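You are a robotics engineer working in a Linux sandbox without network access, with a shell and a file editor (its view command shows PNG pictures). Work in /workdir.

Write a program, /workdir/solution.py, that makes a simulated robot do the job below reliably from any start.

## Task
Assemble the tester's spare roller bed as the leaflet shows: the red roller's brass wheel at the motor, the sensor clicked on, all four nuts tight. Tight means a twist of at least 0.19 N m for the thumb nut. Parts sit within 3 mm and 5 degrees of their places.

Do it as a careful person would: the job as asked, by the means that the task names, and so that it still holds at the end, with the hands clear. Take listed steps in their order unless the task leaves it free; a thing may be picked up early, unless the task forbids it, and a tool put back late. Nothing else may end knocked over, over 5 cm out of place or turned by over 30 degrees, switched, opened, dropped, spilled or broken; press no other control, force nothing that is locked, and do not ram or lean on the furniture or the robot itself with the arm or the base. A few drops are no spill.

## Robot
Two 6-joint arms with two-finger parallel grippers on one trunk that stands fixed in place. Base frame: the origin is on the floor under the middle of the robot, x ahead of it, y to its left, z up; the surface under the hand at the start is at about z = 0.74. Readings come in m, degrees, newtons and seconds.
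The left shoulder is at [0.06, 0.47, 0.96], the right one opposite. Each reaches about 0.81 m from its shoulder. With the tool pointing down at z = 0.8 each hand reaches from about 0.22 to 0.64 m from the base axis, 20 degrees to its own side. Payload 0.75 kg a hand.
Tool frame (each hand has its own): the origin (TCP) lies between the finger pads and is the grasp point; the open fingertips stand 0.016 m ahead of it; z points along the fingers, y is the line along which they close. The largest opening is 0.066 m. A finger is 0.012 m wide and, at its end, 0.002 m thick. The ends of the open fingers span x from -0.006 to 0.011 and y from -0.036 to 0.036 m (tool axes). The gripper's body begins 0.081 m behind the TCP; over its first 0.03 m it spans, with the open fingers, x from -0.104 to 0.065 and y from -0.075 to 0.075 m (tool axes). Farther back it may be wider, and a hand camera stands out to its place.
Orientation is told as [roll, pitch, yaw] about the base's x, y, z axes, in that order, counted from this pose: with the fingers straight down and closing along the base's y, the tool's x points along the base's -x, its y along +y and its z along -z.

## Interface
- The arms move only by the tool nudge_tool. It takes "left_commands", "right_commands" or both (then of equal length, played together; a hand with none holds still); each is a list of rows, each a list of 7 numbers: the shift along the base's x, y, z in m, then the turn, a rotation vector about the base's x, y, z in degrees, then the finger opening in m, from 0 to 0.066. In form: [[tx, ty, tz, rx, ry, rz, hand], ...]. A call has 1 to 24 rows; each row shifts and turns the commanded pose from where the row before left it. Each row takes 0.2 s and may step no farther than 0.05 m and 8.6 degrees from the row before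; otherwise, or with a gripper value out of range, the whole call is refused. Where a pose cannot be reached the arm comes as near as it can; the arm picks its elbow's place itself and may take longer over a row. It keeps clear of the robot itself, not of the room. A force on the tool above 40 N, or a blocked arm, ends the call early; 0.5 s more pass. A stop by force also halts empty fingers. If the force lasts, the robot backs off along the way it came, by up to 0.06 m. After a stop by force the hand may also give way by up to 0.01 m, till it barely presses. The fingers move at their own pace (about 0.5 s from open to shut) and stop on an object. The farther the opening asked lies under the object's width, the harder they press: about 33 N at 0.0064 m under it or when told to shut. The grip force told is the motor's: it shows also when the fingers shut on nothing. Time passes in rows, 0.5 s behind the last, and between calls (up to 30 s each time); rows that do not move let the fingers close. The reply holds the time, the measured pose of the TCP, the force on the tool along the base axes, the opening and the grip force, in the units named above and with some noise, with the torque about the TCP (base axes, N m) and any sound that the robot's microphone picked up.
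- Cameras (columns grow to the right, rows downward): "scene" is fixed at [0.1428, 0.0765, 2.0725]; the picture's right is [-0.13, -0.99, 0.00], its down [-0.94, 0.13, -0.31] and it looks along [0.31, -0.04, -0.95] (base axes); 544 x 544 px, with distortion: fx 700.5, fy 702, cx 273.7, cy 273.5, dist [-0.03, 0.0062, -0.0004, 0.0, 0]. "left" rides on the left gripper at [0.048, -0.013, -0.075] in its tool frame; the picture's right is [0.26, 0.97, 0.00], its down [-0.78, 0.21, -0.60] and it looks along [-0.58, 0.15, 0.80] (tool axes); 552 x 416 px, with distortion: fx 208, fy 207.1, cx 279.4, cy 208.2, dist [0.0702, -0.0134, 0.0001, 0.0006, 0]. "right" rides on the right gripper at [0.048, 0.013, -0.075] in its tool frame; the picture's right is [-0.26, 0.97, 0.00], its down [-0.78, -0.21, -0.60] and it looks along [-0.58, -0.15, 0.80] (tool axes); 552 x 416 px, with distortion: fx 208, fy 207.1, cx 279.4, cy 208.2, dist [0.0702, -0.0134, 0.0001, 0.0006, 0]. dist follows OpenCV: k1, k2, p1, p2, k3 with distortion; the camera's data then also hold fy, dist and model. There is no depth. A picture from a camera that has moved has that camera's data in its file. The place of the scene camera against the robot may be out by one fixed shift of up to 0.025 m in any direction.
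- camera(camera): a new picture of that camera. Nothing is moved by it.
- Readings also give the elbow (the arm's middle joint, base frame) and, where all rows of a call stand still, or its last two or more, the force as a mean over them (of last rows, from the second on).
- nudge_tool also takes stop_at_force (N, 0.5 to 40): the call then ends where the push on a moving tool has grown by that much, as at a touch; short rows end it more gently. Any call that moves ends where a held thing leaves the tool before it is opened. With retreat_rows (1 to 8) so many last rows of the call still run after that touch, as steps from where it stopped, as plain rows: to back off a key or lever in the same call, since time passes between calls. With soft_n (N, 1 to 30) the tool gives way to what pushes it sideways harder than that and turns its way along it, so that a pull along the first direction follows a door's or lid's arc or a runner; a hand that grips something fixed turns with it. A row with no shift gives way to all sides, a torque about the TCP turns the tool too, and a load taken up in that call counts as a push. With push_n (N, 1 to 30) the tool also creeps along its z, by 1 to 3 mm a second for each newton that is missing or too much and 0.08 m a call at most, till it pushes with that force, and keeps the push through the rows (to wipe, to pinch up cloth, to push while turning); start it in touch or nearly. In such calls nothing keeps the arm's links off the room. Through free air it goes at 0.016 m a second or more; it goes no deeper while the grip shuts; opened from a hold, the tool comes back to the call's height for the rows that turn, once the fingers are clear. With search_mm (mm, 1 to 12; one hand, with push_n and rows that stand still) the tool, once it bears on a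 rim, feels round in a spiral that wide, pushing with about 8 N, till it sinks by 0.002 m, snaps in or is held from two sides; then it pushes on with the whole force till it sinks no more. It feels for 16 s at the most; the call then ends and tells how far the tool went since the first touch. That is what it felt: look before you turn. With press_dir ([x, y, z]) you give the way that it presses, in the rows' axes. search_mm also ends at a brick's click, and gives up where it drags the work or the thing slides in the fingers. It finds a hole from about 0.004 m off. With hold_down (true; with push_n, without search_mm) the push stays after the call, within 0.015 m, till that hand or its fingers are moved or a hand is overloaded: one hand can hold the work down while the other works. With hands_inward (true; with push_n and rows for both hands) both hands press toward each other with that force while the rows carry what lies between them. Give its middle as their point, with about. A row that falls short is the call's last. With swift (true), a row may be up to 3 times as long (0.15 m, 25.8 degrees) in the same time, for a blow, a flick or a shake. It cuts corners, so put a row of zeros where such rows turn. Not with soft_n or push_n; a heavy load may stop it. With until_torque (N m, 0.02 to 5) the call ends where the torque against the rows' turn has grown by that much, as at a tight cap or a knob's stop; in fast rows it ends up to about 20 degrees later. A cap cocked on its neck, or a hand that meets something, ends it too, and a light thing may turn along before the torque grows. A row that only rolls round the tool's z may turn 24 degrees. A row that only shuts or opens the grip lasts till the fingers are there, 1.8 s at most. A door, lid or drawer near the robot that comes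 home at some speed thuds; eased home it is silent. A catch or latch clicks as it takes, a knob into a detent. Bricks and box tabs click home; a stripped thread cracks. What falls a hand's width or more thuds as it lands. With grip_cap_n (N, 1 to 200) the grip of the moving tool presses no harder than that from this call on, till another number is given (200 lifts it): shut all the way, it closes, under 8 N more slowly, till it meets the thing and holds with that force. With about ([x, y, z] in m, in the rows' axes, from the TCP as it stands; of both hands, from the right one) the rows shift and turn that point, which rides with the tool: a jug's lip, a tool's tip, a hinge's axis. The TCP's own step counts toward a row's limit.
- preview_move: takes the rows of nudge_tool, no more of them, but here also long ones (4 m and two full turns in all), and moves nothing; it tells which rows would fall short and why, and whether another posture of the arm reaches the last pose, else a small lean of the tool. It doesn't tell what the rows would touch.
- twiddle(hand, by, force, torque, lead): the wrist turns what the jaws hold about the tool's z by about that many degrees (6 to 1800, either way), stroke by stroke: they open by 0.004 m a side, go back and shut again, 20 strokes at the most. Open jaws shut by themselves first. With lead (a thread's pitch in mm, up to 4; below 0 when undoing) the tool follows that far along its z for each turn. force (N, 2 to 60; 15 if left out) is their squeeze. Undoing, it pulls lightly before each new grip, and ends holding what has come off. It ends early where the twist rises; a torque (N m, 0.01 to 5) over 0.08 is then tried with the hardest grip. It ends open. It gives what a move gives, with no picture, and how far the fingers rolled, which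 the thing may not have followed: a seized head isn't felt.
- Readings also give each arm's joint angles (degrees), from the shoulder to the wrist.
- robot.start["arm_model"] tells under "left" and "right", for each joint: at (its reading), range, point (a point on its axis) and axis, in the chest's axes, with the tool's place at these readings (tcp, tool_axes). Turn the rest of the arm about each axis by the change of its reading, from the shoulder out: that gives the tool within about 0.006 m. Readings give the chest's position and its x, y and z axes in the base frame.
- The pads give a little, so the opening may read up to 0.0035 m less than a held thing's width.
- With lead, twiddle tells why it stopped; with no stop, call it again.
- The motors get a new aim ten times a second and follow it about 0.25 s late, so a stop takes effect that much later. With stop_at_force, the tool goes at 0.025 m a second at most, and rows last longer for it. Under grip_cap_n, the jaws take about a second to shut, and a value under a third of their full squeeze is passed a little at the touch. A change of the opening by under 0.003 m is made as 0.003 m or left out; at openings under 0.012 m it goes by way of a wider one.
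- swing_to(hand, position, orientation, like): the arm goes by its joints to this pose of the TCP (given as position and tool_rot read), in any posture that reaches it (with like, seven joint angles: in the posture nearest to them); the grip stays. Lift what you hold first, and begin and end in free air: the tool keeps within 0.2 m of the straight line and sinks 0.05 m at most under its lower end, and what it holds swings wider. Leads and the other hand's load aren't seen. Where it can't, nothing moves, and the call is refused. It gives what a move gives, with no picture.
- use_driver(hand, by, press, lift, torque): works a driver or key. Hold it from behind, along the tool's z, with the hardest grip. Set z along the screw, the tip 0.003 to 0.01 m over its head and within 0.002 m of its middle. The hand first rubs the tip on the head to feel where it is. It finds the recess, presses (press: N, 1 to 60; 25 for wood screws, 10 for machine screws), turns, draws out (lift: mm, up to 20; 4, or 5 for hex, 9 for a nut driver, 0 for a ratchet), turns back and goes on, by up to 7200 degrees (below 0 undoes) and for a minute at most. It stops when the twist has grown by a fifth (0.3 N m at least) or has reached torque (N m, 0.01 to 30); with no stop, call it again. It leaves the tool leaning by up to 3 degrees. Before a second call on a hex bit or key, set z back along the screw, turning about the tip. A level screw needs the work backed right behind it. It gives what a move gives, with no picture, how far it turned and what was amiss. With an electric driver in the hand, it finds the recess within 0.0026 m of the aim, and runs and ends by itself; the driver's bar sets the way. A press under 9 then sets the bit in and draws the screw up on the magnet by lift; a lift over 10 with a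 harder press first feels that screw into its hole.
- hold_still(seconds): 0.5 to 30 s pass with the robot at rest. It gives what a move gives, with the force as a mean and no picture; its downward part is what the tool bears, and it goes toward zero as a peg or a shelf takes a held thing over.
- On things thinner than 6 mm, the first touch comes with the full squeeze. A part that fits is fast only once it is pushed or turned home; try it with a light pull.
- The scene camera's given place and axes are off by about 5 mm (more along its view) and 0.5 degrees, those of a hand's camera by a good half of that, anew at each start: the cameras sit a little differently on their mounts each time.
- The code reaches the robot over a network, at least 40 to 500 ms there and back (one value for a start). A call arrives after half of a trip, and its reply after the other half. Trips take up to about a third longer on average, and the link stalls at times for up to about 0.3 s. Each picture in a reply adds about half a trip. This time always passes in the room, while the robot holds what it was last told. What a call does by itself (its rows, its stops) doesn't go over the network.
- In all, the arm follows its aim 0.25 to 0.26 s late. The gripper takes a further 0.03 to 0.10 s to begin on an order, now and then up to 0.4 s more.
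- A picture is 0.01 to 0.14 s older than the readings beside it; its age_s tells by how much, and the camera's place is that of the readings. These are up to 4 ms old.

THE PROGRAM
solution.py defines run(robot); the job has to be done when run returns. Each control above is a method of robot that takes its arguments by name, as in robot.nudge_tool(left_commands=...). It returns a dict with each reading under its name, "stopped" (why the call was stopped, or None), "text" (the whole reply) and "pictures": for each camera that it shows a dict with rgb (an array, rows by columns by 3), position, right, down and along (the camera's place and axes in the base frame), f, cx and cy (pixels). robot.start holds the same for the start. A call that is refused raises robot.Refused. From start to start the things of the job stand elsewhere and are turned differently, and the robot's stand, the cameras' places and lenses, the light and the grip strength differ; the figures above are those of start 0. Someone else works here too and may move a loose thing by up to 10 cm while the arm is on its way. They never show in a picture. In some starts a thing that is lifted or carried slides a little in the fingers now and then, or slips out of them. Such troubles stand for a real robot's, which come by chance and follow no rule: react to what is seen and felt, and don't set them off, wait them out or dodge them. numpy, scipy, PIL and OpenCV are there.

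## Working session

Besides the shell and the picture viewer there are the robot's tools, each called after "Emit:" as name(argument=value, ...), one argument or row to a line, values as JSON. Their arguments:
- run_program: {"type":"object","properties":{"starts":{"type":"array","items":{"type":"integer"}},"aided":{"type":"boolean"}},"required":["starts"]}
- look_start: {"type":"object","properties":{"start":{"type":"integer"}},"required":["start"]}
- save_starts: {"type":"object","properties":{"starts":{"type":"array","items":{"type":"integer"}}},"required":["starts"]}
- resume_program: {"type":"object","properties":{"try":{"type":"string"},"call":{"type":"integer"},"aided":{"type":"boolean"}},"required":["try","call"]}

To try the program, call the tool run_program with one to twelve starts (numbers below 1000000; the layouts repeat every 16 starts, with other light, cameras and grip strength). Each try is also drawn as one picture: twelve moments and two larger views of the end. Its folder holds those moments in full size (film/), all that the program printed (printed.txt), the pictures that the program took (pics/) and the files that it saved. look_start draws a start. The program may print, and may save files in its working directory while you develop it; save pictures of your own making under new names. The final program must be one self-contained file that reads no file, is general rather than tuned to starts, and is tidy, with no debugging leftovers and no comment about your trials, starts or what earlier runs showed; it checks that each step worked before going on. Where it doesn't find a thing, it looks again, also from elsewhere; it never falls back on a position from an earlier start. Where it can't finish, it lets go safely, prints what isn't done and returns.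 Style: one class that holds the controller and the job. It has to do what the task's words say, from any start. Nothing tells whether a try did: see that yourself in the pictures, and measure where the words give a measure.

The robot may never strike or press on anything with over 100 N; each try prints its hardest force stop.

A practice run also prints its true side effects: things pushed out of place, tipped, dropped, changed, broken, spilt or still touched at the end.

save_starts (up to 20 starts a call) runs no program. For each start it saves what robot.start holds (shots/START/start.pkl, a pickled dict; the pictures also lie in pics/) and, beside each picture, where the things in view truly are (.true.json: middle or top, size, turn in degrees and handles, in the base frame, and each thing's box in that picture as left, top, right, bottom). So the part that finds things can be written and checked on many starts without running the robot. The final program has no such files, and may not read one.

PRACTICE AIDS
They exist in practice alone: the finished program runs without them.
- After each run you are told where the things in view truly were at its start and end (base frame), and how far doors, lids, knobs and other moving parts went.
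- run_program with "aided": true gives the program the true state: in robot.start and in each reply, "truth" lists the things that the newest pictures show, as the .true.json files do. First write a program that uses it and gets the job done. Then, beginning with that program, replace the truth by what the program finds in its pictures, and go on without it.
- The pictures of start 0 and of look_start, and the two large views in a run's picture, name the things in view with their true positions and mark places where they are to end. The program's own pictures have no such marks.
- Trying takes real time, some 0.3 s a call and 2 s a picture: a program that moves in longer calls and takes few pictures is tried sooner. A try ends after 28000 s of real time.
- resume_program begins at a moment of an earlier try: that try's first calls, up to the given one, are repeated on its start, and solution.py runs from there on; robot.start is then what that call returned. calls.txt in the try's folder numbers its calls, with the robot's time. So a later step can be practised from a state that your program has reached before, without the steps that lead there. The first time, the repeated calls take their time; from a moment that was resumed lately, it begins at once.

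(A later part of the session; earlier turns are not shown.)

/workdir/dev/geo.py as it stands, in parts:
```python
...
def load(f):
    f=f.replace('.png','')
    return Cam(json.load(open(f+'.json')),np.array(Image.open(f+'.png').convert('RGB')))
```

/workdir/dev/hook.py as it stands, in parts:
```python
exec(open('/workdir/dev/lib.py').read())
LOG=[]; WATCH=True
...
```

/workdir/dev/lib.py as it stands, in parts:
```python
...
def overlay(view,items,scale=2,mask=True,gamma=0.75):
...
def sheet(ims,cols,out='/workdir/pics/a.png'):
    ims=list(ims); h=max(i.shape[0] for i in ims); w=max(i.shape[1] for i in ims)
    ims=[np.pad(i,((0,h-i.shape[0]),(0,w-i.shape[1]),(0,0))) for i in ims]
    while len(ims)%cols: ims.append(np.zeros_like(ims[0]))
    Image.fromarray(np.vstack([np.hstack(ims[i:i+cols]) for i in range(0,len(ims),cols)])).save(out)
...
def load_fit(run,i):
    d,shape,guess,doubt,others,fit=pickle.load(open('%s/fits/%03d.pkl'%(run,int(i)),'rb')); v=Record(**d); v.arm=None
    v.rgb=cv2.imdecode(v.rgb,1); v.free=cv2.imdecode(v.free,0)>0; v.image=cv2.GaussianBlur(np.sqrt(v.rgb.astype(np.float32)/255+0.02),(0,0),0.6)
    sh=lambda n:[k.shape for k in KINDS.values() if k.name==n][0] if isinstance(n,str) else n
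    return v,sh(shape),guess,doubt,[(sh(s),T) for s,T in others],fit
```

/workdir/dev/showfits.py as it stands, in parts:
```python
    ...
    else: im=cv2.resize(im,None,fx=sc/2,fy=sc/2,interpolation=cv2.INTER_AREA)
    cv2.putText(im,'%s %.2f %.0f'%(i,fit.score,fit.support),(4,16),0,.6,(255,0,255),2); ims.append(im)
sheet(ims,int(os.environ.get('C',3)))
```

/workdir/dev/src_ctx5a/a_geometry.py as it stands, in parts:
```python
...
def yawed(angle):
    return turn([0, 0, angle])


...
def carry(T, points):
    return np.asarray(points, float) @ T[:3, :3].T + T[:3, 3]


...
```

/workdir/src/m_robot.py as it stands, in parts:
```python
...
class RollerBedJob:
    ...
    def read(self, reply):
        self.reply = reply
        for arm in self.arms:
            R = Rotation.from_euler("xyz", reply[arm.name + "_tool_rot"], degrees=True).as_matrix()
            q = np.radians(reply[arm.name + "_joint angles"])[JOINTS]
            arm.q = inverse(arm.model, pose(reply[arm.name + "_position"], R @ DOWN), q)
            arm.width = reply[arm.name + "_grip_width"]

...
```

```bash
cd /workdir; for s in 0 1 3 4 5 7 9 10 12 13 14 15; do echo == $s $(tail -1 runs/034_start$s/log.txt); grep -E "SETBACK|STOPPED|check_wheel" runs/034_start$s/log.txt | cut -c1-130 | awk '{k=$0; sub(/^[0-9]+ /,"",k); if(k==p){c++} else {if(c)print "   x"c+1; c=0; print} p=k}END{if(c)print "   x"c+1}' | head -24; done
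```

```text
== 0 END t1740 real 2895 cpu 175
83   check_wheel -> [70.37 51.7 ]
256 SETBACK in fit_part : the clamp bar won't go on
274 SETBACK in sight_part : the clamp bar isn't where it was seen
   x2
319 STOPPED stopped in row 4 (right hand): the force on the tool passed its limit at 49 N (the readings are from after the
319 SETBACK in move : stopped in row 4 (right hand): the force on the tool passed its limit at 49 N (the readings are from after t
333 STOPPED stopped in row 4 (right hand): the force on the tool passed its limit at 40 N (the readings are from after the
333 SETBACK in move : stopped in row 4 (right hand): the force on the tool passed its limit at 40 N (the readings are from after t
378 SETBACK in sight_part : the clamp bar isn't where it was seen
410 SETBACK in pick : the clamp bar wasn't gripped
422 SETBACK in sight_part : the clamp bar isn't where it was seen
429 SETBACK in move : a place is out of reach
   x3
493 SETBACK in sight_held : the thumb nut doesn't sit in the hand as it should
== 1 END t1336 real 2234 cpu 98
81   check_wheel -> [63.25 48.75]
539 SETBACK in sight_part : the thumb nut isn't where it was seen
== 3 END t404 real 597 cpu 54
78   check_wheel -> [70.25 50.74]
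201 SETBACK in move : a place is out of reach
   x8
== 4 END t1705 real 2690 cpu 122
81   check_wheel -> [56.23 42.98]
218 SETBACK in aim_at : the frame isn't where it was seen
   x4
768 STOPPED stopped in row 12 (left hand): the force on the tool passed its limit at 44 N (the readings are from after the
770 STOPPED stopped in row 7 (left hand): the force on the tool passed its limit at 40 N (the readings are from after the 
770 SETBACK in move : stopped in row 7 (left hand): the force on the tool passed its limit at 40 N (the readings are from after th
== 5 END t1740 real 2574 cpu 162
37 STOPPED stopped in row 9 (right hand): the held thing left the tool; the commanded pose is now the measured one
106   check_wheel -> [76.2  55.47]
293 SETBACK in fit_part : the clamp bar won't go on
340 STOPPED stopped in row 5 (right hand): the held thing left the tool; the commanded pose is now the measured one
340 SETBACK in move : stopped in row 5 (right hand): the held thing left the tool; the commanded pose is now the measured one
458 STOPPED stopped in row 12 (left hand): the force on the tool passed its limit at 40 N (the readings are from after the
459 SETBACK in take_nut : the nut doesn't show on its stud
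483 SETBACK in move : a place is out of reach
742 STOPPED stopped in row 6 (right hand): the held thing left the tool; the commanded pose is now the measured one
742 SETBACK in move : stopped in row 6 (right hand): the held thing left the tool; the commanded pose is now the measured one
750 SETBACK in sight_part : the thumb nut isn't where it was seen
   x2
802 SETBACK in find : no thumb nut was found
   x4
== 7 END t1341 real 2145 cpu 104
78   check_wheel -> [54.29 38.12]
542 SETBACK in sight_part : the thumb nut isn't where it was seen
599 SETBACK in take_nut : the nut doesn't show on its stud
== 9 END t90 real 158 cpu 35
21 SETBACK in take_frame : the frame is out of reach
   x7
== 10 END t586 real 850 cpu 70
123   check_wheel -> [59.8  48.92]
234 SETBACK in move : a place is out of reach
   x7
== 12 END t1054 real 1638 cpu 98
38 SETBACK in move : a place is out of reach
80   check_wheel -> [64.65 48.33]
285 SETBACK in fit_part : the clamp bar won't go on
462 SETBACK in move : a place is out of reach
477 SETBACK in take_nut : the nut wasn't gripped
487 SETBACK in take_nut : the nut doesn't show on its stud
   x5
== 13 END t368 real 564 cpu 59
73   check_wheel -> [57.49 42.73]
165 SETBACK in move : a place is out of reach
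   x8
== 14 END t2037 real 3231 cpu 244
129 STOPPED stopped in row 6 (left hand): the held thing left the tool; the commanded pose is now the measured one
129 SETBACK in move : stopped in row 6 (left hand): the held thing left the tool; the commanded pose is now the measured one
150   check_wheel -> [53.96 45.48]
325 SETBACK in fit_part : the clamp bar won't go on
345 STOPPED stopped in row 4 (right hand): the force on the tool passed its limit at 40 N (the readings are from after the
345 SETBACK in move : stopped in row 4 (right hand): the force on the tool passed its limit at 40 N (the readings are from after t
455 SETBACK in aim_at : the frame isn't where it was seen
   x15
== 15 END t682 real 941 cpu 92
73 SETBACK in move : a place is out of reach
121   check_wheel -> [65.06 48.66]
230 SETBACK in sight_part : the clamp bar isn't where it was seen
   x2
248 SETBACK in hover : the clamp bar is out of reach
263 SETBACK in sight_part : the clamp bar isn't where it was seen
272 SETBACK in hover : the clamp bar is out of reach
290 SETBACK in move : a place is out of reach
   x2
```

```bash
cd /workdir; cat > dev/lg.sh <<'E'
#!/bin/bash
# usage: lg.sh run from to [f]   (f: with fits)
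awk -v a=$2 -v b=$3 '$1+0>=a && $1+0<=b' /workdir/runs/$1/log.txt | (if [ -z "$4" ]; then grep -v " fit[0-9]"; else cat; fi) | sed 's/hand out of reach, approached as far as the arm can//; s/(the readings are from after.*//; s/  */ /g' | cut -c1-${W:-190}
E
chmod +x dev/lg.sh; dev/lg.sh 034_start3 180 206; echo; dev/lg.sh 034_start10 228 243; echo; dev/lg.sh 034_start13 152 170; echo; dev/lg.sh 034_start15 60 78;  dev/lg.sh 034_start15 222 300
```

```text
180 looks_seated -> True
183 fit_part ==== clamp bar [ 0. -61.] t345
186 pick right [ 653.83 -159.43 761.95] tilt 1 lean 30 roll -18 yaw 90
194 pick -> 0.0153 [-1.19 0.42 1.29 0.17 0.09 -0.26]
194 free_place -> [ 0.29 -0.22 0.76] lean 30 roll -18 yaw 38
201 TEXT right : row 2 (row 2: the arm would meet the robot's body; short by 0.011 m and 0.0 degrees)
201 SETBACK in move : a place is out of reach
201 recover t379
204 TEXT right : row 1 (row 1: the arm would meet the robot's body; short by 0.004 m and 0.0 degrees)
204 SETBACK in move : a place is out of reach
204 recover t382

228 lower -> True [ 1.04 -1.26 -6.46 -0.08 -0.01 0.11] lean 1 roll -0 yaw -1 [5.6, 9.9, -1.0]
229 lower -> True [ 1.18 -0.94 -0.05 0.21 -0.14 0.1 ] lean 1 roll -0 yaw -1 [-1.2, -2.3, 2.3]
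230 looks_seated -> True
233 fit_part ==== clamp bar [ 0. -61.] t474
234 TEXT right : row 20 (row 20: the arm would meet the robot's body; short by 0.018 m and 0.0 degrees)
234 SETBACK in move : a place is out of reach
234 recover t480
238 find_frame -> [ 0.35 -0.03 -0.02]
239 spot_parts -> scene cbar(184 -225 1.34) tnut(438 -349 1.87) tnut(473 -411 1.71) tnut(496 -284 1.57) tnut(519 -232 1.52)
239 fit_part ==== clamp bar [ 0. -61.] t488
240 TEXT right : row 21 (row 21: the arm would meet the robot's body; short by 0.007 m and 0.0 degrees)
240 SETBACK in move : a place is out of reach
240 recover t496

153 fit_part ==== clamp bar [ 0. 61.] t282
157 pick right [ 417.43 -438.63 748.56] tilt 89 lean 13 roll 5 yaw -4
164 pick -> 0.0114 [ 0.53 0.62 -0.07 -0.08 0.02 0.09]
164 free_place -> [ 0.29 -0.27 0.76] lean 45 roll -44 yaw 128
165 TEXT right : row 18 (row 18: the arm can't take that pose from this posture; short by 0.004 m and 2.0 degrees)
165 SETBACK in move : a place is out of reach
165 recover t311
168 free_place -> [ 0.29 -0.27 0.76] lean 45 roll -44 yaw 128
169 TEXT right : row 3 (row 3: the arm can't take that pose from this posture; short by 0.005 m and 2.0 degrees)
169 SETBACK in move : a place is out of reach
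169 recover t319

60 lower -> False [ 0.42 2.09 4.41 0.58 -0.04 0.43] lean 23 roll 0 yaw -177 [-0.9, -4.4, 4.5]
68 lower -> False [ 0.73 2.41 4.68 0.57 -0.04 0.13] lean 23 roll 0 yaw -177 [-2.1, -4.3, 7.3]
73 TEXT right : row 5 (row 5: the arm would meet the robot's body; short by 0.003 m and 0.0 degrees)
73 SETBACK in move : a place is out of reach
73 recover t169
76 free_place -> [ 0.39 -0.28 0.77] lean 22 roll 0 yaw 151
224 fit_part ==== clamp bar [ 0. -61.] t476
227 pick right [ 678.74 -225.29 742.52] tilt 107 lean 31 roll -29 yaw 95
230 SETBACK in sight_part : the clamp bar isn't where it was seen
230 recover t488
235 find_frame -> [0.31 0.01 1.62]
236 spot_parts -> scene cbar(676 -225 1.30) tnut(547 -322 1.82) tnut(523 -232 1.82) tnut(365 -361 1.81) tnut(501 -284 1.79)
236 fit_part ==== clamp bar [ 0. -61.] t498
239 pick right [ 675.41 -228.52 746.82] tilt 93 lean 29 roll -27 yaw 94
242 SETBACK in sight_part : the clamp bar isn't where it was seen
242 recover t515
247 find_frame -> [0.31 0.01 1.62]
248 spot_parts -> scene cbar(611 -0 1.27) tnut(547 -322 1.82) tnut(522 -232 1.81) tnut(501 -284 1.80) tnut(365 -361 1.80)
248 fit_part ==== clamp bar [ 0. -61.] t530
248 SETBACK in hover : the clamp bar is out of reach
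248 recover t530
251 find_frame -> [0.31 0.01 1.62]
252 spot_parts -> scene tnut(547 -321 1.81) tnut(501 -284 1.80) tnut(365 -361 1.80) tnut(522 -232 1.80)
252 fit_part ==== clamp bar [ 0. -61.] t536
253 spot_parts -> scene tnut(547 -321 1.81) tnut(501 -284 1.80) tnut(365 -361 1.80) tnut(522 -232 1.80)
255 spot_parts -> right tnut(547 -321 1.81) tnut(501 -284 1.80) tnut(365 -361 1.80) tnut(522 -232 1.80)
257 spot_parts -> right tnut(547 -321 1.81) tnut(501 -284 1.80) tnut(365 -361 1.80) tnut(522 -232 1.80) cbar(672 -252 1.29)
260 pick right [ 673.46 -245.27 750.76] tilt 92 lean 26 roll -26 yaw 89
263 SETBACK in sight_part : the clamp bar isn't where it was seen
263 recover t564
268 find_frame -> [0.31 0.01 1.62]
269 spot_parts -> scene tnut(547 -321 1.81) tnut(364 -361 1.81) tnut(500 -284 1.80) tnut(522 -232 1.79)
269 fit_part ==== clamp bar [ 0. -61.] t575
270 spot_parts -> scene tnut(547 -321 1.81) tnut(364 -361 1.81) tnut(500 -284 1.80) tnut(522 -232 1.79)
272 spot_parts -> right tnut(547 -321 1.81) tnut(364 -361 1.81) tnut(500 -284 1.80) tnut(522 -232 1.79) cbar(612 -22 1.25)
272 SETBACK in hover : the clamp bar is out of reach
272 recover t584
276 find_frame -> [0.31 0.01 1.62]
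277 spot_parts -> scene tnut(364 -361 1.82) tnut(546 -320 1.81) tnut(500 -283 1.80) tnut(522 -232 1.78)
277 fit_part ==== clamp bar [ 0. -61.] t593
278 spot_parts -> scene tnut(364 -361 1.82) tnut(546 -320 1.81) tnut(500 -283 1.80) tnut(522 -232 1.78)
280 spot_parts -> right tnut(364 -361 1.82) tnut(546 -320 1.81) tnut(500 -283 1.80) tnut(522 -232 1.78)
282 spot_parts -> right tnut(364 -361 1.82) tnut(546 -320 1.81) tnut(500 -283 1.80) tnut(522 -232 1.78)
284 spot_parts -> right tnut(364 -361 1.82) tnut(546 -320 1.81) tnut(500 -283 1.80) tnut(522 -232 1.78)
286 spot_parts -> right tnut(364 -361 1.82) tnut(546 -320 1.81) tnut(500 -283 1.80) tnut(522 -232 1.78)
288 spot_parts -> right tnut(364 -361 1.82) tnut(546 -320 1.81) tnut(500 -283 1.80) tnut(522 -232 1.78) cbar(184 72 1.33)
290 TEXT left : row 15 (row 15: the arm would meet the robot's body; short by 0.009 m and 0.0 degrees)
290 SETBACK in move : a place is out of reach
290 recover t630
294 find_frame -> [0.31 0.01 1.62]
295 spot_parts -> scene tnut(546 -320 1.84) tnut(364 -361 1.80) tnut(500 -283 1.80) tnut(522 -231 1.78)
295 fit_part ==== clamp bar [ 0. -61.] t638
296 spot_parts -> scene tnut(546 -320 1.84) tnut(364 -361 1.80) tnut(500 -283 1.80) tnut(522 -231 1.78)
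298 spot_parts -> right tnut(546 -320 1.84) tnut(364 -361 1.80) tnut(500 -283 1.80) tnut(522 -231 1.78)
300 spot_parts -> right tnut(546 -320 1.84) tnut(364 -361 1.80) tnut(500 -283 1.80) tnut(522 -231 1.78)
```

```bash
cd /workdir; dev/lg.sh 034_start0 170 345; echo; dev/lg.sh 034_start5 205 293 | head -24;  echo; dev/lg.sh 034_start12 200 285 | head -14; echo; dev/lg.sh 034_start14 240 345 | head -14
```

```text
174 pick right [ 583.24 -231. 759.53] tilt 12 lean 13 roll -12 yaw 91
182 pick -> 0.0152 [ 0.29 0. 0.63 -0.25 0.06 0.06]
191 lower -> False [ 1.33 1.8 7.7 0.99 -0.53 -0.16] lean 8 roll -1 yaw 92 [1.9, 3.0, 5.8]
199 lower -> False [ 1.51 1.96 7.99 1.04 -0.64 -0.12] lean 9 roll -1 yaw 92 [-7.0, -10.4, 0.9]
205 lower -> False [ 1.56 2.26 7.67 0.76 -0.5 -0.16] lean 9 roll -1 yaw 92 [-6.0, -9.2, -0.2]
213 lower -> True [ 0.46 3.91 3.48 0.6 -0.51 0.15] lean 10 roll -1 yaw 92 [7.7, 10.3, -1.0]
214 lower -> False [ 0.63 3.48 7.08 0.7 -0.62 0.2 ] lean 10 roll -1 yaw 92 [1.3, 2.9, -0.3]
222 lower -> False [ 2.7 3.36 7.73 1.07 -0.47 -0.21] lean 11 roll -1 yaw 92 [4.2, 6.6, 5.6]
229 lower -> False [ 1.31 2.08 7.63 0.75 -0.51 -0.28] lean 12 roll -1 yaw 92 [-0.4, -1.6, 3.5]
234 lower -> False [ 1.07 1.18 7.89 0.79 -0.47 0.03] lean 13 roll -1 yaw 92 [-3.6, -4.4, 1.8]
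242 lower -> False [ 2.1 3.11 7.7 1.2 -0.72 -0.06] lean 13 roll -1 yaw 92 [-1.7, -2.2, 4.6]
249 lower -> False [ 2.47 2.8 8.01 0.73 -0.29 -0.15] lean 14 roll -1 yaw 92 [-8.3, -12.2, 0.8]
255 lower -> False [ 1.25 3.26 7.52 0.88 -0.54 -0.08] lean 15 roll -1 yaw 92 [-6.7, -9.4, 0.2]
256 SETBACK in fit_part : the clamp bar won't go on
256 recover t431
259 free_place -> [ 0.46 -0.42 0.76] lean 15 roll -1 yaw 1
267 find_frame -> [0.31 0.03 4.73]
268 spot_parts -> scene cbar(451 -412 1.61) cbar(665 -219 1.60) tnut(438 -253 1.95) tnut(495 -287 1.67) tnut(518 -131 1.50) tnut(496 -183 1.46)
268 fit_part ==== clamp bar [ 0. 61.] t453
271 pick right [ 453.46 -417.45 752.57] tilt 2 lean 7 roll -2 yaw 0
274 SETBACK in sight_part : the clamp bar isn't where it was seen
274 recover t464
278 find_frame -> [0.31 0.03 4.73]
279 spot_parts -> scene cbar(665 -218 1.60) cbar(296 450 1.25) tnut(439 -253 1.94) tnut(495 -286 1.65) tnut(518 -131 1.49) tnut(495 -183 1.45)
279 fit_part ==== clamp bar [ 0. 61.] t469
283 pick right [ 664.69 -209.48 754.18] tilt 20 lean 26 roll -26 yaw 109
286 SETBACK in sight_part : the clamp bar isn't where it was seen
286 recover t484
291 find_frame -> [0.31 0.03 4.73]
292 spot_parts -> scene cbar(665 -218 1.46) cbar(184 -212 1.31) tnut(439 -253 1.94) tnut(495 -286 1.67) tnut(518 -131 1.49) tnut(496 -182 1.43)
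292 fit_part ==== clamp bar [ 0. 61.] t494
296 pick right [ 663.69 -218.68 763. ] tilt 0 lean 24 roll -24 yaw 108
302 pick -> 0.0153 [ 0.57 -0.81 -1.82 0.23 0.28 0.04]
302 free_place -> [ 0.35 -0.24 0.76] lean 24 roll -24 yaw 90
311 spot_parts -> scene cbar(362 -235 1.69) tnut(439 -253 1.94) tnut(495 -286 1.67) tnut(518 -131 1.49) tnut(496 -182 1.44)
314 pick right [ 362.93 -234.89 749.32] tilt 7 lean 9 roll -7 yaw 90
319 STOPPED stopped in row 4 (right hand): the force on the tool passed its limit at 49 N 
319 SETBACK in move : stopped in row 4 (right hand): the force on the tool passed its limit at 49 N 
319 recover t551
323 find_frame -> [0.31 0.03 4.73]
324 spot_parts -> scene cbar(362 -234 1.69) cbar(184 -206 1.30) tnut(439 -253 1.94) tnut(496 -286 1.65) tnut(518 -131 1.50) tnut(496 -182 1.42)
324 fit_part ==== clamp bar [ 0. 61.] t559
327 pick right [ 362.73 -234.35 749.75] tilt 6 lean 8 roll -6 yaw 90
333 STOPPED stopped in row 4 (right hand): the force on the tool passed its limit at 40 N 
333 SETBACK in move : stopped in row 4 (right hand): the force on the tool passed its limit at 40 N 
333 recover t576
337 find_frame -> [0.31 0.03 4.73]
338 spot_parts -> scene cbar(362 -234 1.70) cbar(344 -232 1.25) tnut(439 -253 1.94) tnut(496 -286 1.68) tnut(518 -131 1.49) tnut(496 -182 1.40)
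338 fit_part ==== clamp bar [ 0. 61.] t584
341 pick right [ 362.53 -233.92 749.09] tilt 7 lean 9 roll -7 yaw 91

205 looks_seated -> True
208 fit_part ==== clamp bar [ 0. 61.] t410
213 pick right [ 576.89 -288.05 758.1 ] tilt 10 lean 10 roll -9 yaw 90
219 pick -> 0.0152 [ 0.65 0. 0.8 -0.24 -0.18 -0.03]
228 lower -> True [ 1.37 0.66 -0.17 0.29 -0.46 -0.28] lean 1 roll 1 yaw 11 [-0.3, -0.9, 0.5]
229 lower -> False [ 2.38 1.54 8.41 0.55 -0.71 -0.08] lean 1 roll 1 yaw 11 [-5.7, -8.1, 12.9]
236 lower -> True [ 0.8 -1.01 -1.3 0.04 -0.09 -0.06] lean 6 roll 1 yaw 11 [-1.1, -2.3, -2.2]
237 lower -> True [ 0.7 -0.11 3.01 0.33 -0.03 -0.13] lean 6 roll 1 yaw 11 [-3.6, -4.3, 1.6]
238 looks_seated -> False
243 lower -> True [ 0.83 0.83 0.41 0.31 -0.11 -0.01] lean 7 roll 1 yaw 11 [-0.3, -1.9, -1.6]
244 lower -> False [ 0.53 0.61 4.22 0.54 -0.27 0.01] lean 7 roll 1 yaw 11 [-0.9, -0.5, 4.8]
250 lower -> False [ 1.45 2.54 8.45 0.65 -0.5 -0.57] lean 7 roll 1 yaw 12 [-0.8, -0.6, 13.3]
255 lower -> True [ 1.56 -0.43 0.54 0.09 -0.24 -0.3 ] lean 8 roll 1 yaw 12 [-3.7, -5.0, -1.2]
256 lower -> False [ 1.57 0.56 4.23 0.52 -0.36 -0.04] lean 8 roll 1 yaw 12 [-1.0, -1.7, 3.4]
263 lower -> True [-0.74 -0.06 -1.72 0.09 -0.05 0.15] lean 8 roll 1 yaw 12 [0.4, -0.5, -0.9]
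264 lower -> False [ 0.68 1.33 4.17 0.43 -0.29 0.09] lean 8 roll 1 yaw 12 [-1.3, -0.1, 2.9]
268 lower -> True [ 0.76 -0.98 0.87 0.51 -0.25 -0.12] lean 8 roll 1 yaw 12 [-2.5, -4.0, -1.6]
269 lower -> False [ 1.49 -0.1 4.11 0.31 -0.29 -0.05] lean 8 roll 1 yaw 12 [-2.7, -3.8, 6.0]
274 lower -> True [ 0.5 -0.01 0.12 0.38 -0.13 -0.21] lean 12 roll 1 yaw 12 [0.1, 1.5, -1.2]
275 lower -> False [ 0.53 1.28 5.53 0.5 -0.2 0.11] lean 12 roll 1 yaw 12 [-5.2, -6.1, 0.6]
283 lower -> False [ 2.46 4.22 9.7 1.34 -0.92 0.18] lean 13 roll 1 yaw 12 [-4.4, -6.1, 7.9]
291 lower -> True [ 0.54 -0.03 -0.62 0.25 -0.31 -0.06] lean 14 roll 1 yaw 11 [-1.8, -1.5, -2.1]
292 lower -> False [ 2.19 0.43 5.47 0.53 -0.78 -0.01] lean 14 roll 1 yaw 11 [-2.5, -4.5, 5.9]
293 SETBACK in fit_part : the clamp bar won't go on

203 lower -> True [ 0.83 -0.91 -4.84 0.03 -0.19 -0.15] lean 7 roll -0 yaw 4 [-1.4, -3.7, -1.7]
204 lower -> True [ 1.81 0.56 2.06 0.44 -0.48 -0.04] lean 7 roll -0 yaw 4 [-3.8, -8.1, 3.6]
205 looks_seated -> True
208 fit_part ==== clamp bar [ 0. -61.] t420
211 pick right [ 631.26 -222.13 748.34] tilt 9 lean 20 roll -9 yaw 91
220 pick -> 0.0151 [ 0.47 0. -4.3 0.47 0.27 0.28]
232 lower -> False [ 1.55 2.33 8.18 0.74 -0.89 0.58] lean 19 roll -1 yaw 4 [-4.3, -5.9, 8.3]
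237 lower -> False [ 2.18 2.56 7.87 0.86 -1.12 0.47] lean 20 roll -1 yaw 4 [-4.9, -8.4, 4.9]
241 lower -> False [ 1.15 1.68 7.82 0.75 -0.73 0.2 ] lean 22 roll -1 yaw 4 [-2.4, -3.5, 7.1]
247 lower -> False [ 1.85 2.62 7.86 0.75 -0.74 0.46] lean 23 roll -1 yaw 4 [-1.7, -0.3, 7.5]
253 lower -> False [ 0.94 1.72 7.98 0.77 -0.65 0.26] lean 24 roll -1 yaw 4 [-4.4, -8.0, 6.0]
258 lower -> True [ 2.59 1.62 1.77 0.46 -0.75 0.44] lean 25 roll -1 yaw 4 [0.3, -0.1, 0.7]
259 lower -> False [ 3.02 2.5 9.08 0.73 -1.05 0.53] lean 25 roll -1 yaw 4 [-5.4, -9.4, 10.6]
267 lower -> False [ 1.81 2.38 7.86 0.62 -0.82 0.45] lean 21 roll -1 yaw 4 [-1.0, -2.7, 3.8]

243 pick right [ 538.11 -355.51 759.18] tilt 13 lean 13 roll -13 yaw 80
250 pick -> 0.0154 [-0.91 0. 0.66 0.06 0.23 -0.07]
258 lower -> False [ 1.69 2.3 8.04 0.85 -0.63 -0.1 ] lean 2 roll -1 yaw -1 [-6.2, -11.0, 6.3]
266 lower -> False [ 0.96 2.05 8.31 0.65 -0.38 0.24] lean 2 roll -1 yaw -1 [-3.7, -8.6, 3.4]
272 lower -> False [ 1.06 3.08 8.56 0.89 -0.67 -0.01] lean 3 roll -1 yaw -1 [0.5, 0.5, 3.9]
279 lower -> False [ 1.33 2.4 8.59 0.85 -0.49 0.08] lean 4 roll -1 yaw -1 [-4.1, -8.7, 5.2]
286 lower -> False [ 1.72 3.36 8.64 1.02 -0.59 0.17] lean 5 roll -1 yaw -1 [3.1, 6.4, 4.9]
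291 lower -> True [ 1.77 0.37 1.67 0.28 -0.18 -0.21] lean 6 roll -1 yaw -1 [-3.8, -6.6, -1.7]
292 lower -> False [ 1.82 1.29 6.64 0.75 -0.52 -0.31] lean 6 roll -1 yaw -1 [3.6, 5.3, 1.0]
300 lower -> False [ 1.6 2.86 8.88 0.81 -0.45 0.07] lean 7 roll -1 yaw -1 [-1.5, -0.2, 7.8]
308 lower -> False [ 1.41 2.1 8.92 0.9 -0.49 -0.2 ] lean 8 roll -1 yaw -1 [-2.7, -5.7, 4.7]
315 lower -> True [ 2.15 1.24 1.88 0.34 -0.58 0.35] lean 8 roll -1 yaw -1 [5.1, 8.7, 1.4]
316 lower -> False [ 2.79 2.64 10.88 0.84 -0.74 0.81] lean 8 roll -1 yaw -1 [-0.3, -1.3, 8.0]
324 lower -> False [ 1.94 2.49 8.54 1.05 -0.75 0.2 ] lean 4 roll -1 yaw -1 [6.0, 10.9, 8.4]
```

```bash
cd /workdir; dev/lg.sh 034_start0 170 206 f; dev/lg.sh 034_start12 209 238 f
```

```text
173 fit62 clamp bar score 0.88 sup 135 [ 0.98 0.78 -0.07 -11.6 -0.72 1.02]
173 fit63 clamp bar score 0.66 sup 100 [ 2.46 -2.95 1.82 -11.81 -1.1 -1.22]
174 pick right [ 583.24 -231. 759.53] tilt 12 lean 13 roll -12 yaw 91
175 fit64 clamp bar score 0.88 sup 93 [-0.66 -0.42 0.96 1.05 -0.1 -0.06]
177 fit65 clamp bar score 0.84 sup 130 [ 0.16 -0.2 -1.06 -3.94 -0.67 0.17]
182 pick -> 0.0152 [ 0.29 0. 0.63 -0.25 0.06 0.06]
183 fit66 clamp bar score 0.63 sup 52 [ 0.21 -0.47 5.24 0.19 1.43 -0.18]
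185 fit67 clamp bar score 0.77 sup 62 [ 0.18 0.01 0.33 0.25 0.18 -0.15]
185 fit68 frame score 0.54 sup 121 [ 0.67 -0.1 -0.76 0.12 -0.13 0.23]
187 fit69 clamp bar score 0.77 sup 62 [ 0.3 0.02 0.07 0.2 0.12 -0. ]
187 fit70 frame score 0.58 sup 115 [ 1.03 0.16 -0.36 0.19 -0.1 -0.06]
191 lower -> False [ 1.33 1.8 7.7 0.99 -0.53 -0.16] lean 8 roll -1 yaw 92 [1.9, 3.0, 5.8]
193 fit71 clamp bar score 0.77 sup 63 [ 0.12 -0.06 0. 0. 0.88 -0.08]
193 fit72 frame score 0.62 sup 117 [ 0.79 0.18 -0.34 0.12 -0.1 0.06]
199 lower -> False [ 1.51 1.96 7.99 1.04 -0.64 -0.12] lean 9 roll -1 yaw 92 [-7.0, -10.4, 0.9]
201 fit73 clamp bar score 0.77 sup 63 [ 0.17 -0.01 -0.12 -0.02 0.85 -0.02]
201 fit74 frame score 0.61 sup 114 [ 0.58 0.4 -0.15 0.15 -0.06 0.04]
205 lower -> False [ 1.56 2.26 7.67 0.76 -0.5 -0.16] lean 9 roll -1 yaw 92 [-6.0, -9.2, -0.2]
210 fit75 clamp bar score 0.81 sup 127 [ -0.1 -1.26 -11.26 -9.39 0.57 -0.97]
210 fit76 clamp bar score 0.54 sup 84 [ 0.5 0.24 1.23 -9.32 0.95 0.04]
211 pick right [ 631.26 -222.13 748.34] tilt 9 lean 20 roll -9 yaw 91
212 fit77 clamp bar score 0.80 sup 81 [ 0.73 -0.09 0.24 2.07 0.01 0.08]
214 fit78 clamp bar score 0.65 sup 101 [ 0.33 -0.4 -0.03 -3.04 -0.8 -0.03]
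220 pick -> 0.0151 [ 0.47 0. -4.3 0.47 0.27 0.28]
221 fit79 clamp bar score 0.71 sup 59 [-0.18 -0.29 1.86 0.1 0.23 -0.33]
224 fit80 clamp bar score 0.70 sup 58 [-0.01 0.04 0.9 0.03 0.49 -0.16]
224 fit81 frame score 0.63 sup 80 [-0.1 0.07 -0.41 0.17 -0.06 0.06]
226 fit82 clamp bar score 0.62 sup 52 [-0.05 0.02 0.01 -0.04 0.04 -0. ]
226 fit83 frame score 0.56 sup 56 [ 0.05 0.36 -0.53 -0.01 0.04 -0.01]
232 lower -> False [ 1.55 2.33 8.18 0.74 -0.89 0.58] lean 19 roll -1 yaw 4 [-4.3, -5.9, 8.3]
234 fit84 clamp bar score 0.73 sup 59 [-0.05 -0.06 -0.11 -0.02 1.25 0.06]
234 fit85 frame score 0.54 sup 65 [-0.12 0.23 -0.3 -0.09 0.04 -0.04]
237 lower -> False [ 2.18 2.56 7.87 0.86 -1.12 0.47] lean 20 roll -1 yaw 4 [-4.9, -8.4, 4.9]
```

```bash
cd /workdir; cat > dev/sf.py <<'E'
exec(open('/workdir/dev/lib.py').read())
# sf.py run:fit[+fit] ...   env B=x0,y0,x1,y1 crop (in picture px), Z zoom, C cols
ims=[]; z=float(os.environ.get('Z',2)); box=[int(x) for x in os.environ.get('B','0,0,552,544').split(',')]
run=None
for a in sys.argv[1:]:
    if ':' in a: run,a=a.split(':')
    items=[]; txt=''
    for k,i in enumerate(a.split('+')):
        v,shape,guess,doubt,others,fit=load_fit('/workdir/runs/'+run,i)
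        if os.environ.get('G'): items.append((shape,guess,(0,200,255),others))
        items.append((shape,fit.T,[(255,0,0),(0,0,255)][k],others)); txt+=' %s %.2f %.0f'%(i,fit.score,fit.support)
    zz=int(np.ceil(z)); im=overlay(v,[] if os.environ.get('N') else items,zz,mask=not os.environ.get('N'))[box[1]*zz:box[3]*zz,box[0]*zz:box[2]*zz].copy()
    if zz!=z: im=cv2.resize(im,None,fx=z/zz,fy=z/zz,interpolation=cv2.INTER_AREA)
    cv2.putText(im,run[4:]+txt,(4,16),0,.55,(255,0,255),2); ims.append(im)
sheet(ims,int(os.environ.get('C',3)))
E
B=130,0,400,340 Z=2 C=3 python3 dev/sf.py 034_start0:66 69+70 73+74 034_start12:79 82+83 84+85
```

```text
(no output)
```

View /workdir/pics/a.png

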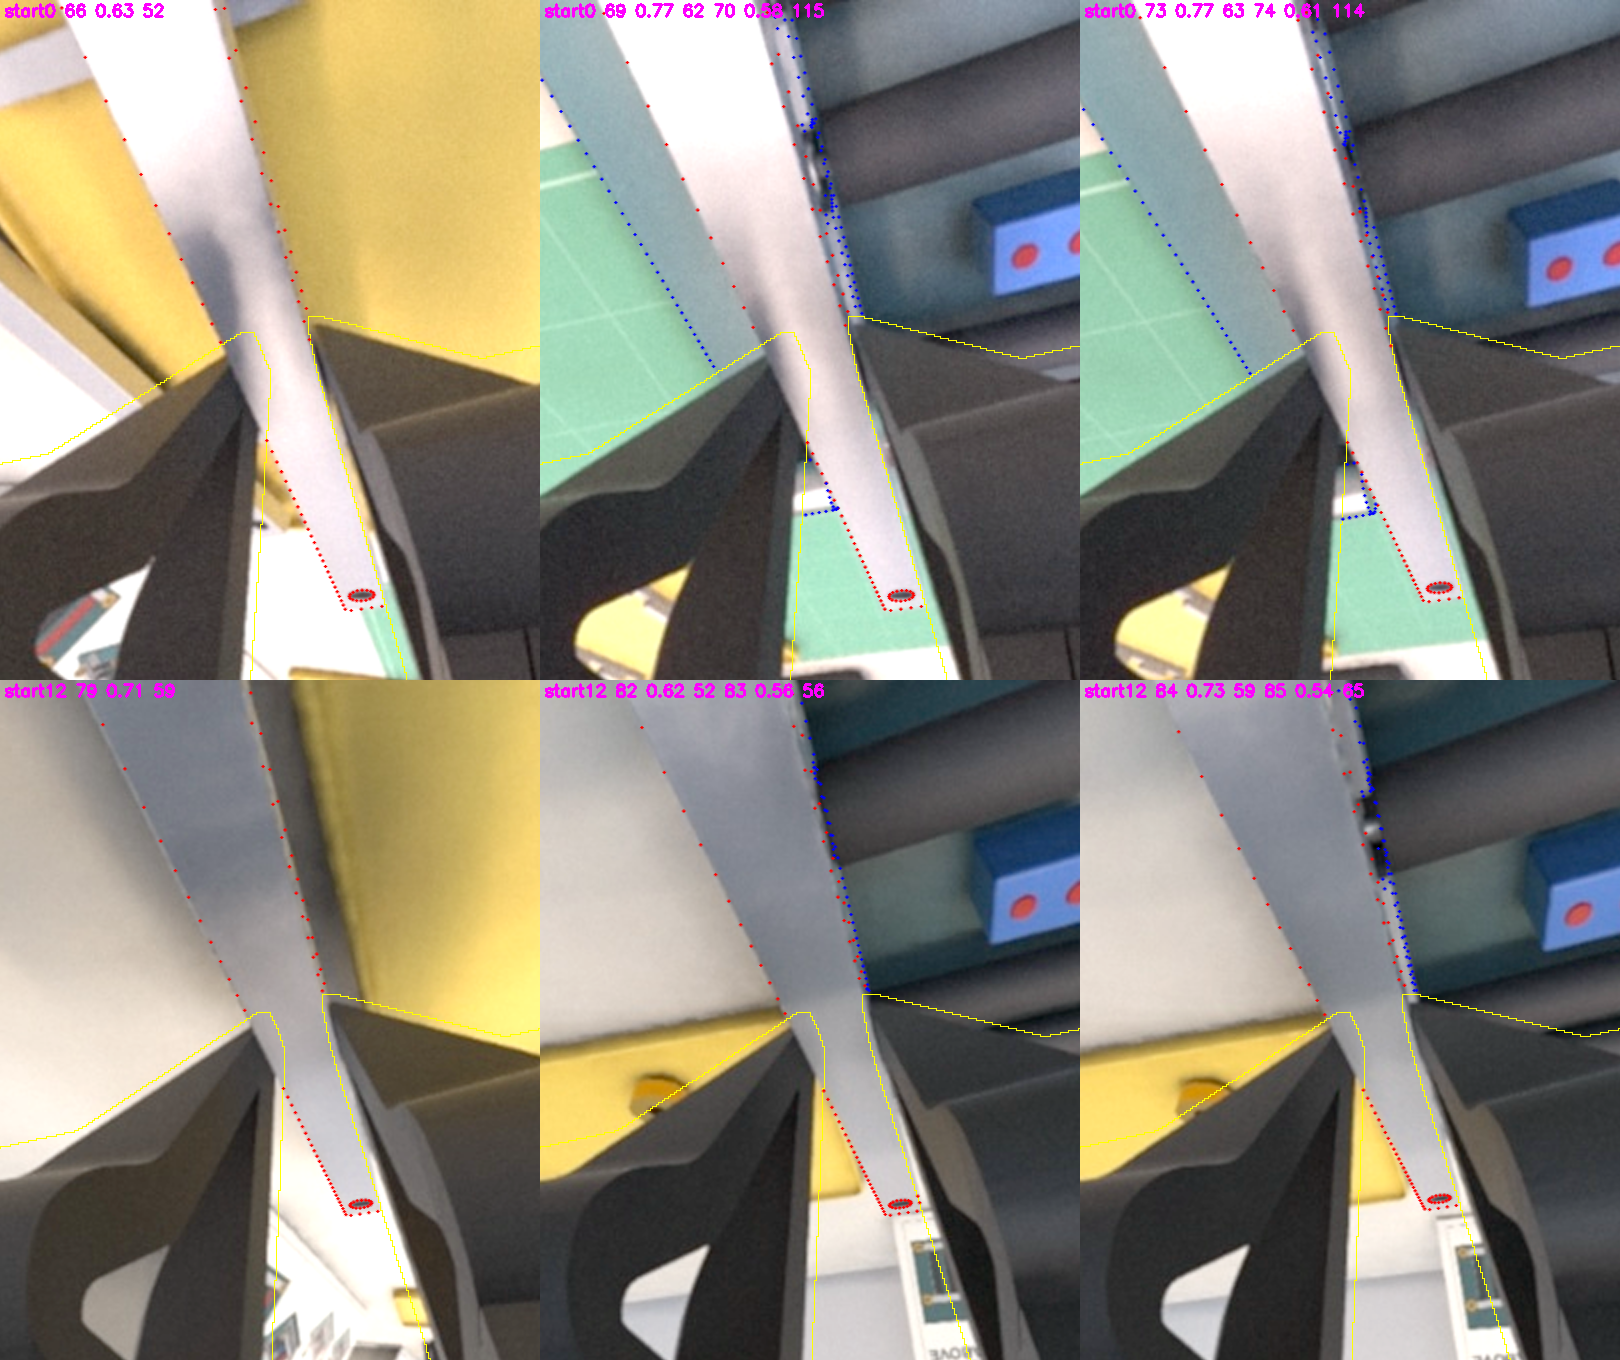

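```bash
cd /workdir; cat >> dev/lib.py <<'E'
import re
def start_truth(n):
    d=json.load(open(glob.glob('/workdir/shots/%d/pics/*scene*.true.json'%(n%16))[0])); return d if isinstance(d,list) else d['things']
def fit_lines(run):
    for l in open('/workdir/runs/%s/log.txt'%run):
        m=re.match(r'(\d+) +fit(\d+) (.*) score',l)
        yield (int(m[1]),int(m[2]),m[3],l) if m else (None,None,None,l)
E
cat > dev/t31.py <<'E'
exec(open('/workdir/dev/lib.py').read())
for s in (0,1,3,4,5,7,10,12,13,14,15):
    run='034_start%d'%s; tr=[o for o in start_truth(s) if o['name']=='clamp bar']; pre=False; seen={}
    for call,i,name,l in fit_lines(run):
        if 'fit_part' in l: pre=True
        if 'pick ->' in l: pre=False
        if name=='clamp bar' and pre:
            v,shape,guess,doubt,others,fit=load_fit('runs/'+run,i); T=v.T@fit.T; c=carry(T,(0,0,-0.0058))
            o=min(tr,key=lambda o:np.linalg.norm(c-o['centre']))
            k=tuple(o['centre']); seen[k]=seen.get(k,0)+1
            if np.linalg.norm(c-o['centre'])>0.03 or seen[k]>4: continue
            R=yawed(np.radians(o['yaw'])); e=R.T@(c-o['centre'])*1e3; eye=R.T@(v.T[:3,3]-o['centre'])*1e3
            print(s,i,'%.2f %3.0f'%(fit.score,fit.support),'err',e.round(1),'roll %.0f pitch %.1f'%(np.degrees(np.arctan2(T[2,1],T[2,2])),np.degrees(np.arcsin(T[2,0]))),'tilt',o['tilt'],'eye',eye.round(0))
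E
python3 dev/t31.py
```

```text
0 62 0.88 135 err [-4.1  4.4 -4.2] roll -12 pitch 0.6 tilt 0 eye [ 58. -33. 133.]
0 63 0.66 100 err [-5.6  2.1 -3.9] roll -102 pitch 1.1 tilt 0 eye [ 58. -33. 133.]
0 64 0.88  93 err [-3.4  4.5 -3.2] roll -11 pitch 0.7 tilt 0 eye [ 54. -27. 140.]
0 65 0.84 130 err [-3.6  5.3 -4.1] roll -15 pitch 1.3 tilt 0 eye [ 59. -31. 100.]
0 95 0.82 130 err [ 8.1 -8.4 -9.3] roll -20 pitch 1.4 tilt 0 eye [-50.  50. 126.]
0 96 0.66 100 err [ 1.7 -4.4 -4.5] roll -110 pitch 0.6 tilt 0 eye [-50.  50. 126.]
0 97 0.82  87 err [ 7.8 -7.5 -9. ] roll -18 pitch 1.2 tilt 0 eye [-42.  44. 130.]
0 98 0.49  76 err [  8.7 -10.1  -8.3] roll -16 pitch 2.0 tilt 0 eye [-43.  55.  90.]
1 64 0.88 134 err [-10.2   7.2  -0.2] roll -0 pitch 0.3 tilt 0 eye [ 39. -28. 144.]
1 65 0.67 102 err [-11.8   7.   -4.8] roll -101 pitch 1.1 tilt 0 eye [ 39. -28. 144.]
1 66 0.94 148 err [-9.8  7.1  1.3] roll -2 pitch 0.0 tilt 0 eye [ 38.  -6. 156.]
1 67 0.80 123 err [-9.5  6.9  1.6] roll -2 pitch -0.3 tilt 0 eye [ 37. -11. 120.]
1 75 0.92 141 err [-12.3   9.1  -3.4] roll -9 pitch 0.6 tilt 0 eye [ 49. -23. 146.]
1 76 0.68 100 err [-11.    7.1  -4.7] roll -99 pitch 0.9 tilt 0 eye [ 49. -23. 146.]
1 77 0.79 116 err [-11.3   8.5  -2.5] roll -6 pitch 0.6 tilt 0 eye [ 45. -17. 146.]
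1 78 0.83 130 err [-11.5   9.3  -2.4] roll -9 pitch 1.1 tilt 0 eye [ 52. -18. 110.]
3 62 0.93 142 err [-3.2 -5.4 -3.4] roll -9 pitch 0.8 tilt 0 eye [ 56. -38. 142.]
3 63 0.69 102 err [ 0.1 -7.6 -3.6] roll -99 pitch 1.4 tilt 0 eye [ 56. -38. 142.]
3 64 0.85  90 err [-3.  -5.9 -2.3] roll -7 pitch 0.6 tilt 0 eye [ 56. -29. 141.]
3 65 0.87 136 err [-3.3 -5.5 -2.4] roll -9 pitch 0.8 tilt 0 eye [ 60. -33. 106.]
3 73 0.66  92 err [-0.9 -5.4 -1.9] roll 0 pitch 0.9 tilt 0 eye [ 85. -35. 124.]
3 74 0.40  54 err [ 6.2 -4.1 -3.3] roll -84 pitch -0.1 tilt 0 eye [ 85. -35. 124.]
3 75 0.66  89 err [-1.9 -5.1 -2. ] roll 0 pitch 0.6 tilt 0 eye [ 81. -35. 125.]
3 76 0.74 119 err [-2.  -5.2 -0.1] roll 0 pitch -0.1 tilt 0 eye [ 93. -46.  78.]
4 62 0.87 136 err [-1.1  1.7 -3.2] roll -5 pitch 0.2 tilt 0 eye [ 61. -19. 141.]
4 63 0.62  93 err [ 0.8 -0.3 -5.4] roll -95 pitch 1.1 tilt 0 eye [ 61. -19. 141.]
4 64 0.92 138 err [-0.8  1.5 -1.7] roll -2 pitch -0.7 tilt 0 eye [ 58. -13. 143.]
4 65 0.92 141 err [-0.8  1.2 -0.9] roll -2 pitch -0.7 tilt 0 eye [ 59. -11. 105.]
4 73 0.68  96 err [ 5.6  2.6 -2.4] roll 8 pitch -2.7 tilt 12 eye [ 72.   1. 145.]
4 74 0.60  87 err [ 1.5 17.7 -5.7] roll -94 pitch 0.2 tilt 12 eye [ 72.   1. 145.]
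4 75 0.68  97 err [ 5.5  2.3 -1.7] roll 9 pitch -3.8 tilt 12 eye [ 81.   4. 129.]
4 76 0.79 124 err [ 5.4  1.9 -0.9] roll 8 pitch -4.8 tilt 12 eye [92.  5. 87.]
5 70 0.93 150 err [ 3.  -2.2 -5.6] roll -9 pitch 0.5 tilt 0 eye [ 58. -38. 151.]
5 71 0.69 108 err [ 4.9 -4.4 -5.6] roll -100 pitch 0.6 tilt 0 eye [ 58. -38. 151.]
5 72 0.88 139 err [ 3.6 -3.1 -4.6] roll -6 pitch 0.3 tilt 0 eye [ 55. -28. 154.]
5 73 0.86 137 err [ 3.7 -2.7 -4.1] roll -7 pitch 0.6 tilt 0 eye [ 58. -26. 115.]
5 100 0.91 144 err [-1.7  2.4 -5.7] roll -9 pitch 0.8 tilt 0 eye [-57.  36. 151.]
5 101 0.67 103 err [-8.5  4.4 -7.7] roll -99 pitch -0.2 tilt 0 eye [-57.  36. 151.]
5 102 0.89  97 err [-2.   3.  -4.9] roll -8 pitch 0.7 tilt 0 eye [-54.  26. 148.]
5 103 0.89 140 err [-1.7  2.6 -5.2] roll -9 pitch 1.1 tilt 0 eye [-56.  31. 113.]
7 62 0.89 133 err [-5.8  3.9 -5. ] roll -7 pitch 0.6 tilt 0 eye [ 54. -23. 135.]
7 63 0.67  99 err [-5.5  1.6 -4. ] roll -97 pitch 1.6 tilt 0 eye [ 54. -23. 135.]
7 64 0.86 127 err [-4.9  3.1 -3.2] roll -4 pitch -0.1 tilt 0 eye [ 50. -15. 140.]
7 65 0.79 120 err [-4.8  3.2 -2.9] roll -4 pitch -0.0 tilt 0 eye [ 54. -14. 106.]
7 73 0.67 104 err [-7.9  2.8 -2.4] roll -3 pitch -1.5 tilt 0 eye [ 42. -29. 146.]
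7 74 0.65 100 err [-8.7  2.1 -7.1] roll -99 pitch -0.0 tilt 0 eye [ 42. -29. 146.]
7 75 0.86 121 err [-7.   2.4 -2.4] roll -2 pitch -1.6 tilt 0 eye [ 62. -10. 136.]
7 76 0.81 126 err [-6.7  2.3 -2.2] roll -2 pitch -1.1 tilt 0 eye [ 71. -10.  96.]
10 68 0.76 124 err [ 0.2  2.7 -0.5] roll -1 pitch -0.4 tilt 0 eye [-53.  -9. 147.]
10 69 0.51  82 err [-0.4  0.6 -4.3] roll -91 pitch -1.6 tilt 0 eye [-53.  -9. 147.]
10 70 0.78 124 err [-0.1  2.7 -0.3] roll 0 pitch -0.3 tilt 0 eye [-52.  12. 150.]
10 71 0.74 115 err [-0.3  2.7 -0.1] roll 1 pitch -0.3 tilt 0 eye [-52.  14. 114.]
12 64 0.80 123 err [-5.3 -0.1 -2. ] roll -7 pitch 0.3 tilt 0 eye [ 54. -27. 140.]
12 65 0.66  99 err [-6.7 -1.8 -5.9] roll -98 pitch 0.6 tilt 0 eye [ 54. -27. 140.]
12 66 0.90 135 err [-4.8 -0.4 -1.5] roll -6 pitch 0.1 tilt 0 eye [ 52. -22. 143.]
12 67 0.86 131 err [-5.1  0.3 -2.4] roll -9 pitch 0.8 tilt 0 eye [ 55. -24. 107.]
12 75 0.81 127 err [ 8.7  1.3 -3.4] roll -9 pitch -0.5 tilt 0 eye [-44.  34. 152.]
12 76 0.54  84 err [9.2 4.8 4.7] roll -99 pitch 0.0 tilt 0 eye [-44.  34. 152.]
12 77 0.80  81 err [ 9.5  1.4 -3.2] roll -7 pitch -0.5 tilt 0 eye [-66.  24. 134.]
12 78 0.65 101 err [ 9.9  0.7 -3.1] roll -10 pitch 0.3 tilt 0 eye [-74.  26.  93.]
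13 62 0.55  61 err [-1.7 -1.6 -2. ] roll -0 pitch 1.2 tilt 90 eye [ 46.   0. 154.]
13 63 0.90 143 err [-2.6 -3.3  0.5] roll -89 pitch -0.4 tilt 90 eye [ 46.   0. 154.]
13 64 0.88 118 err [-1.9 -3.   1.3] roll -90 pitch 0.6 tilt 90 eye [ 65.  -9. 141.]
13 65 0.81  76 err [-1.9 -2.5  1.5] roll -90 pitch 0.0 tilt 90 eye [ 74.  -4. 111.]
14 73 0.90 149 err [ 13.5 -10.   -4.5] roll -13 pitch 0.7 tilt 0 eye [-51.  33. 141.]
14 74 0.66 105 err [11.7 -7.9 -5. ] roll -103 pitch 0.7 tilt 0 eye [-51.  33. 141.]
14 75 0.87  97 err [12.7 -9.3 -3.7] roll -11 pitch 0.5 tilt 0 eye [-43.  26. 148.]
14 76 0.85 135 err [ 13.2 -10.5  -4.3] roll -15 pitch 1.2 tilt 0 eye [-42.  29. 109.]
14 121 0.81 128 err [12.4 -9.2 -3.5] roll -14 pitch 0.4 tilt 0 eye [-47.  37. 148.]
14 122 0.66  99 err [ 4.2 -7.5 -5.7] roll -104 pitch 0.4 tilt 0 eye [-47.  37. 148.]
14 123 0.80 127 err [12.6 -8.3 -2.5] roll -11 pitch -0.1 tilt 0 eye [-41.  31. 151.]
14 124 0.78 123 err [13.  -9.3 -2.4] roll -14 pitch 0.4 tilt 0 eye [-40.  29. 116.]
15 75 0.92 140 err [-2.   7.  -4.1] roll -9 pitch 1.1 tilt 0 eye [ 60. -24. 133.]
15 76 0.67 100 err [ 1.   4.5 -2.1] roll -100 pitch 2.3 tilt 0 eye [ 60. -24. 133.]
15 77 0.95 173 err [-1.7  7.4 -0.5] roll -4 pitch -0.5 tilt 0 eye [-37.   4. 160.]
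15 78 0.93 149 err [-2.1  7.1 -0.7] roll -1 pitch -0.8 tilt 0 eye [-30.  15. 128.]
15 86 0.56  86 err [-6.4  9.4  2.8] roll -17 pitch -0.2 tilt 90 eye [ 71. -36. 126.]
15 87 0.80 119 err [-4.9  9.1 -3.8] roll -107 pitch 0.8 tilt 90 eye [ 71. -36. 126.]
15 88 0.77 112 err [-5.  10.7 -5.6] roll -112 pitch 1.6 tilt 90 eye [ 68. -44. 116.]
15 89 0.43  69 err [-5.  12.9 -4.7] roll -111 pitch 0.7 tilt 90 eye [ 77. -63.  70.]
```

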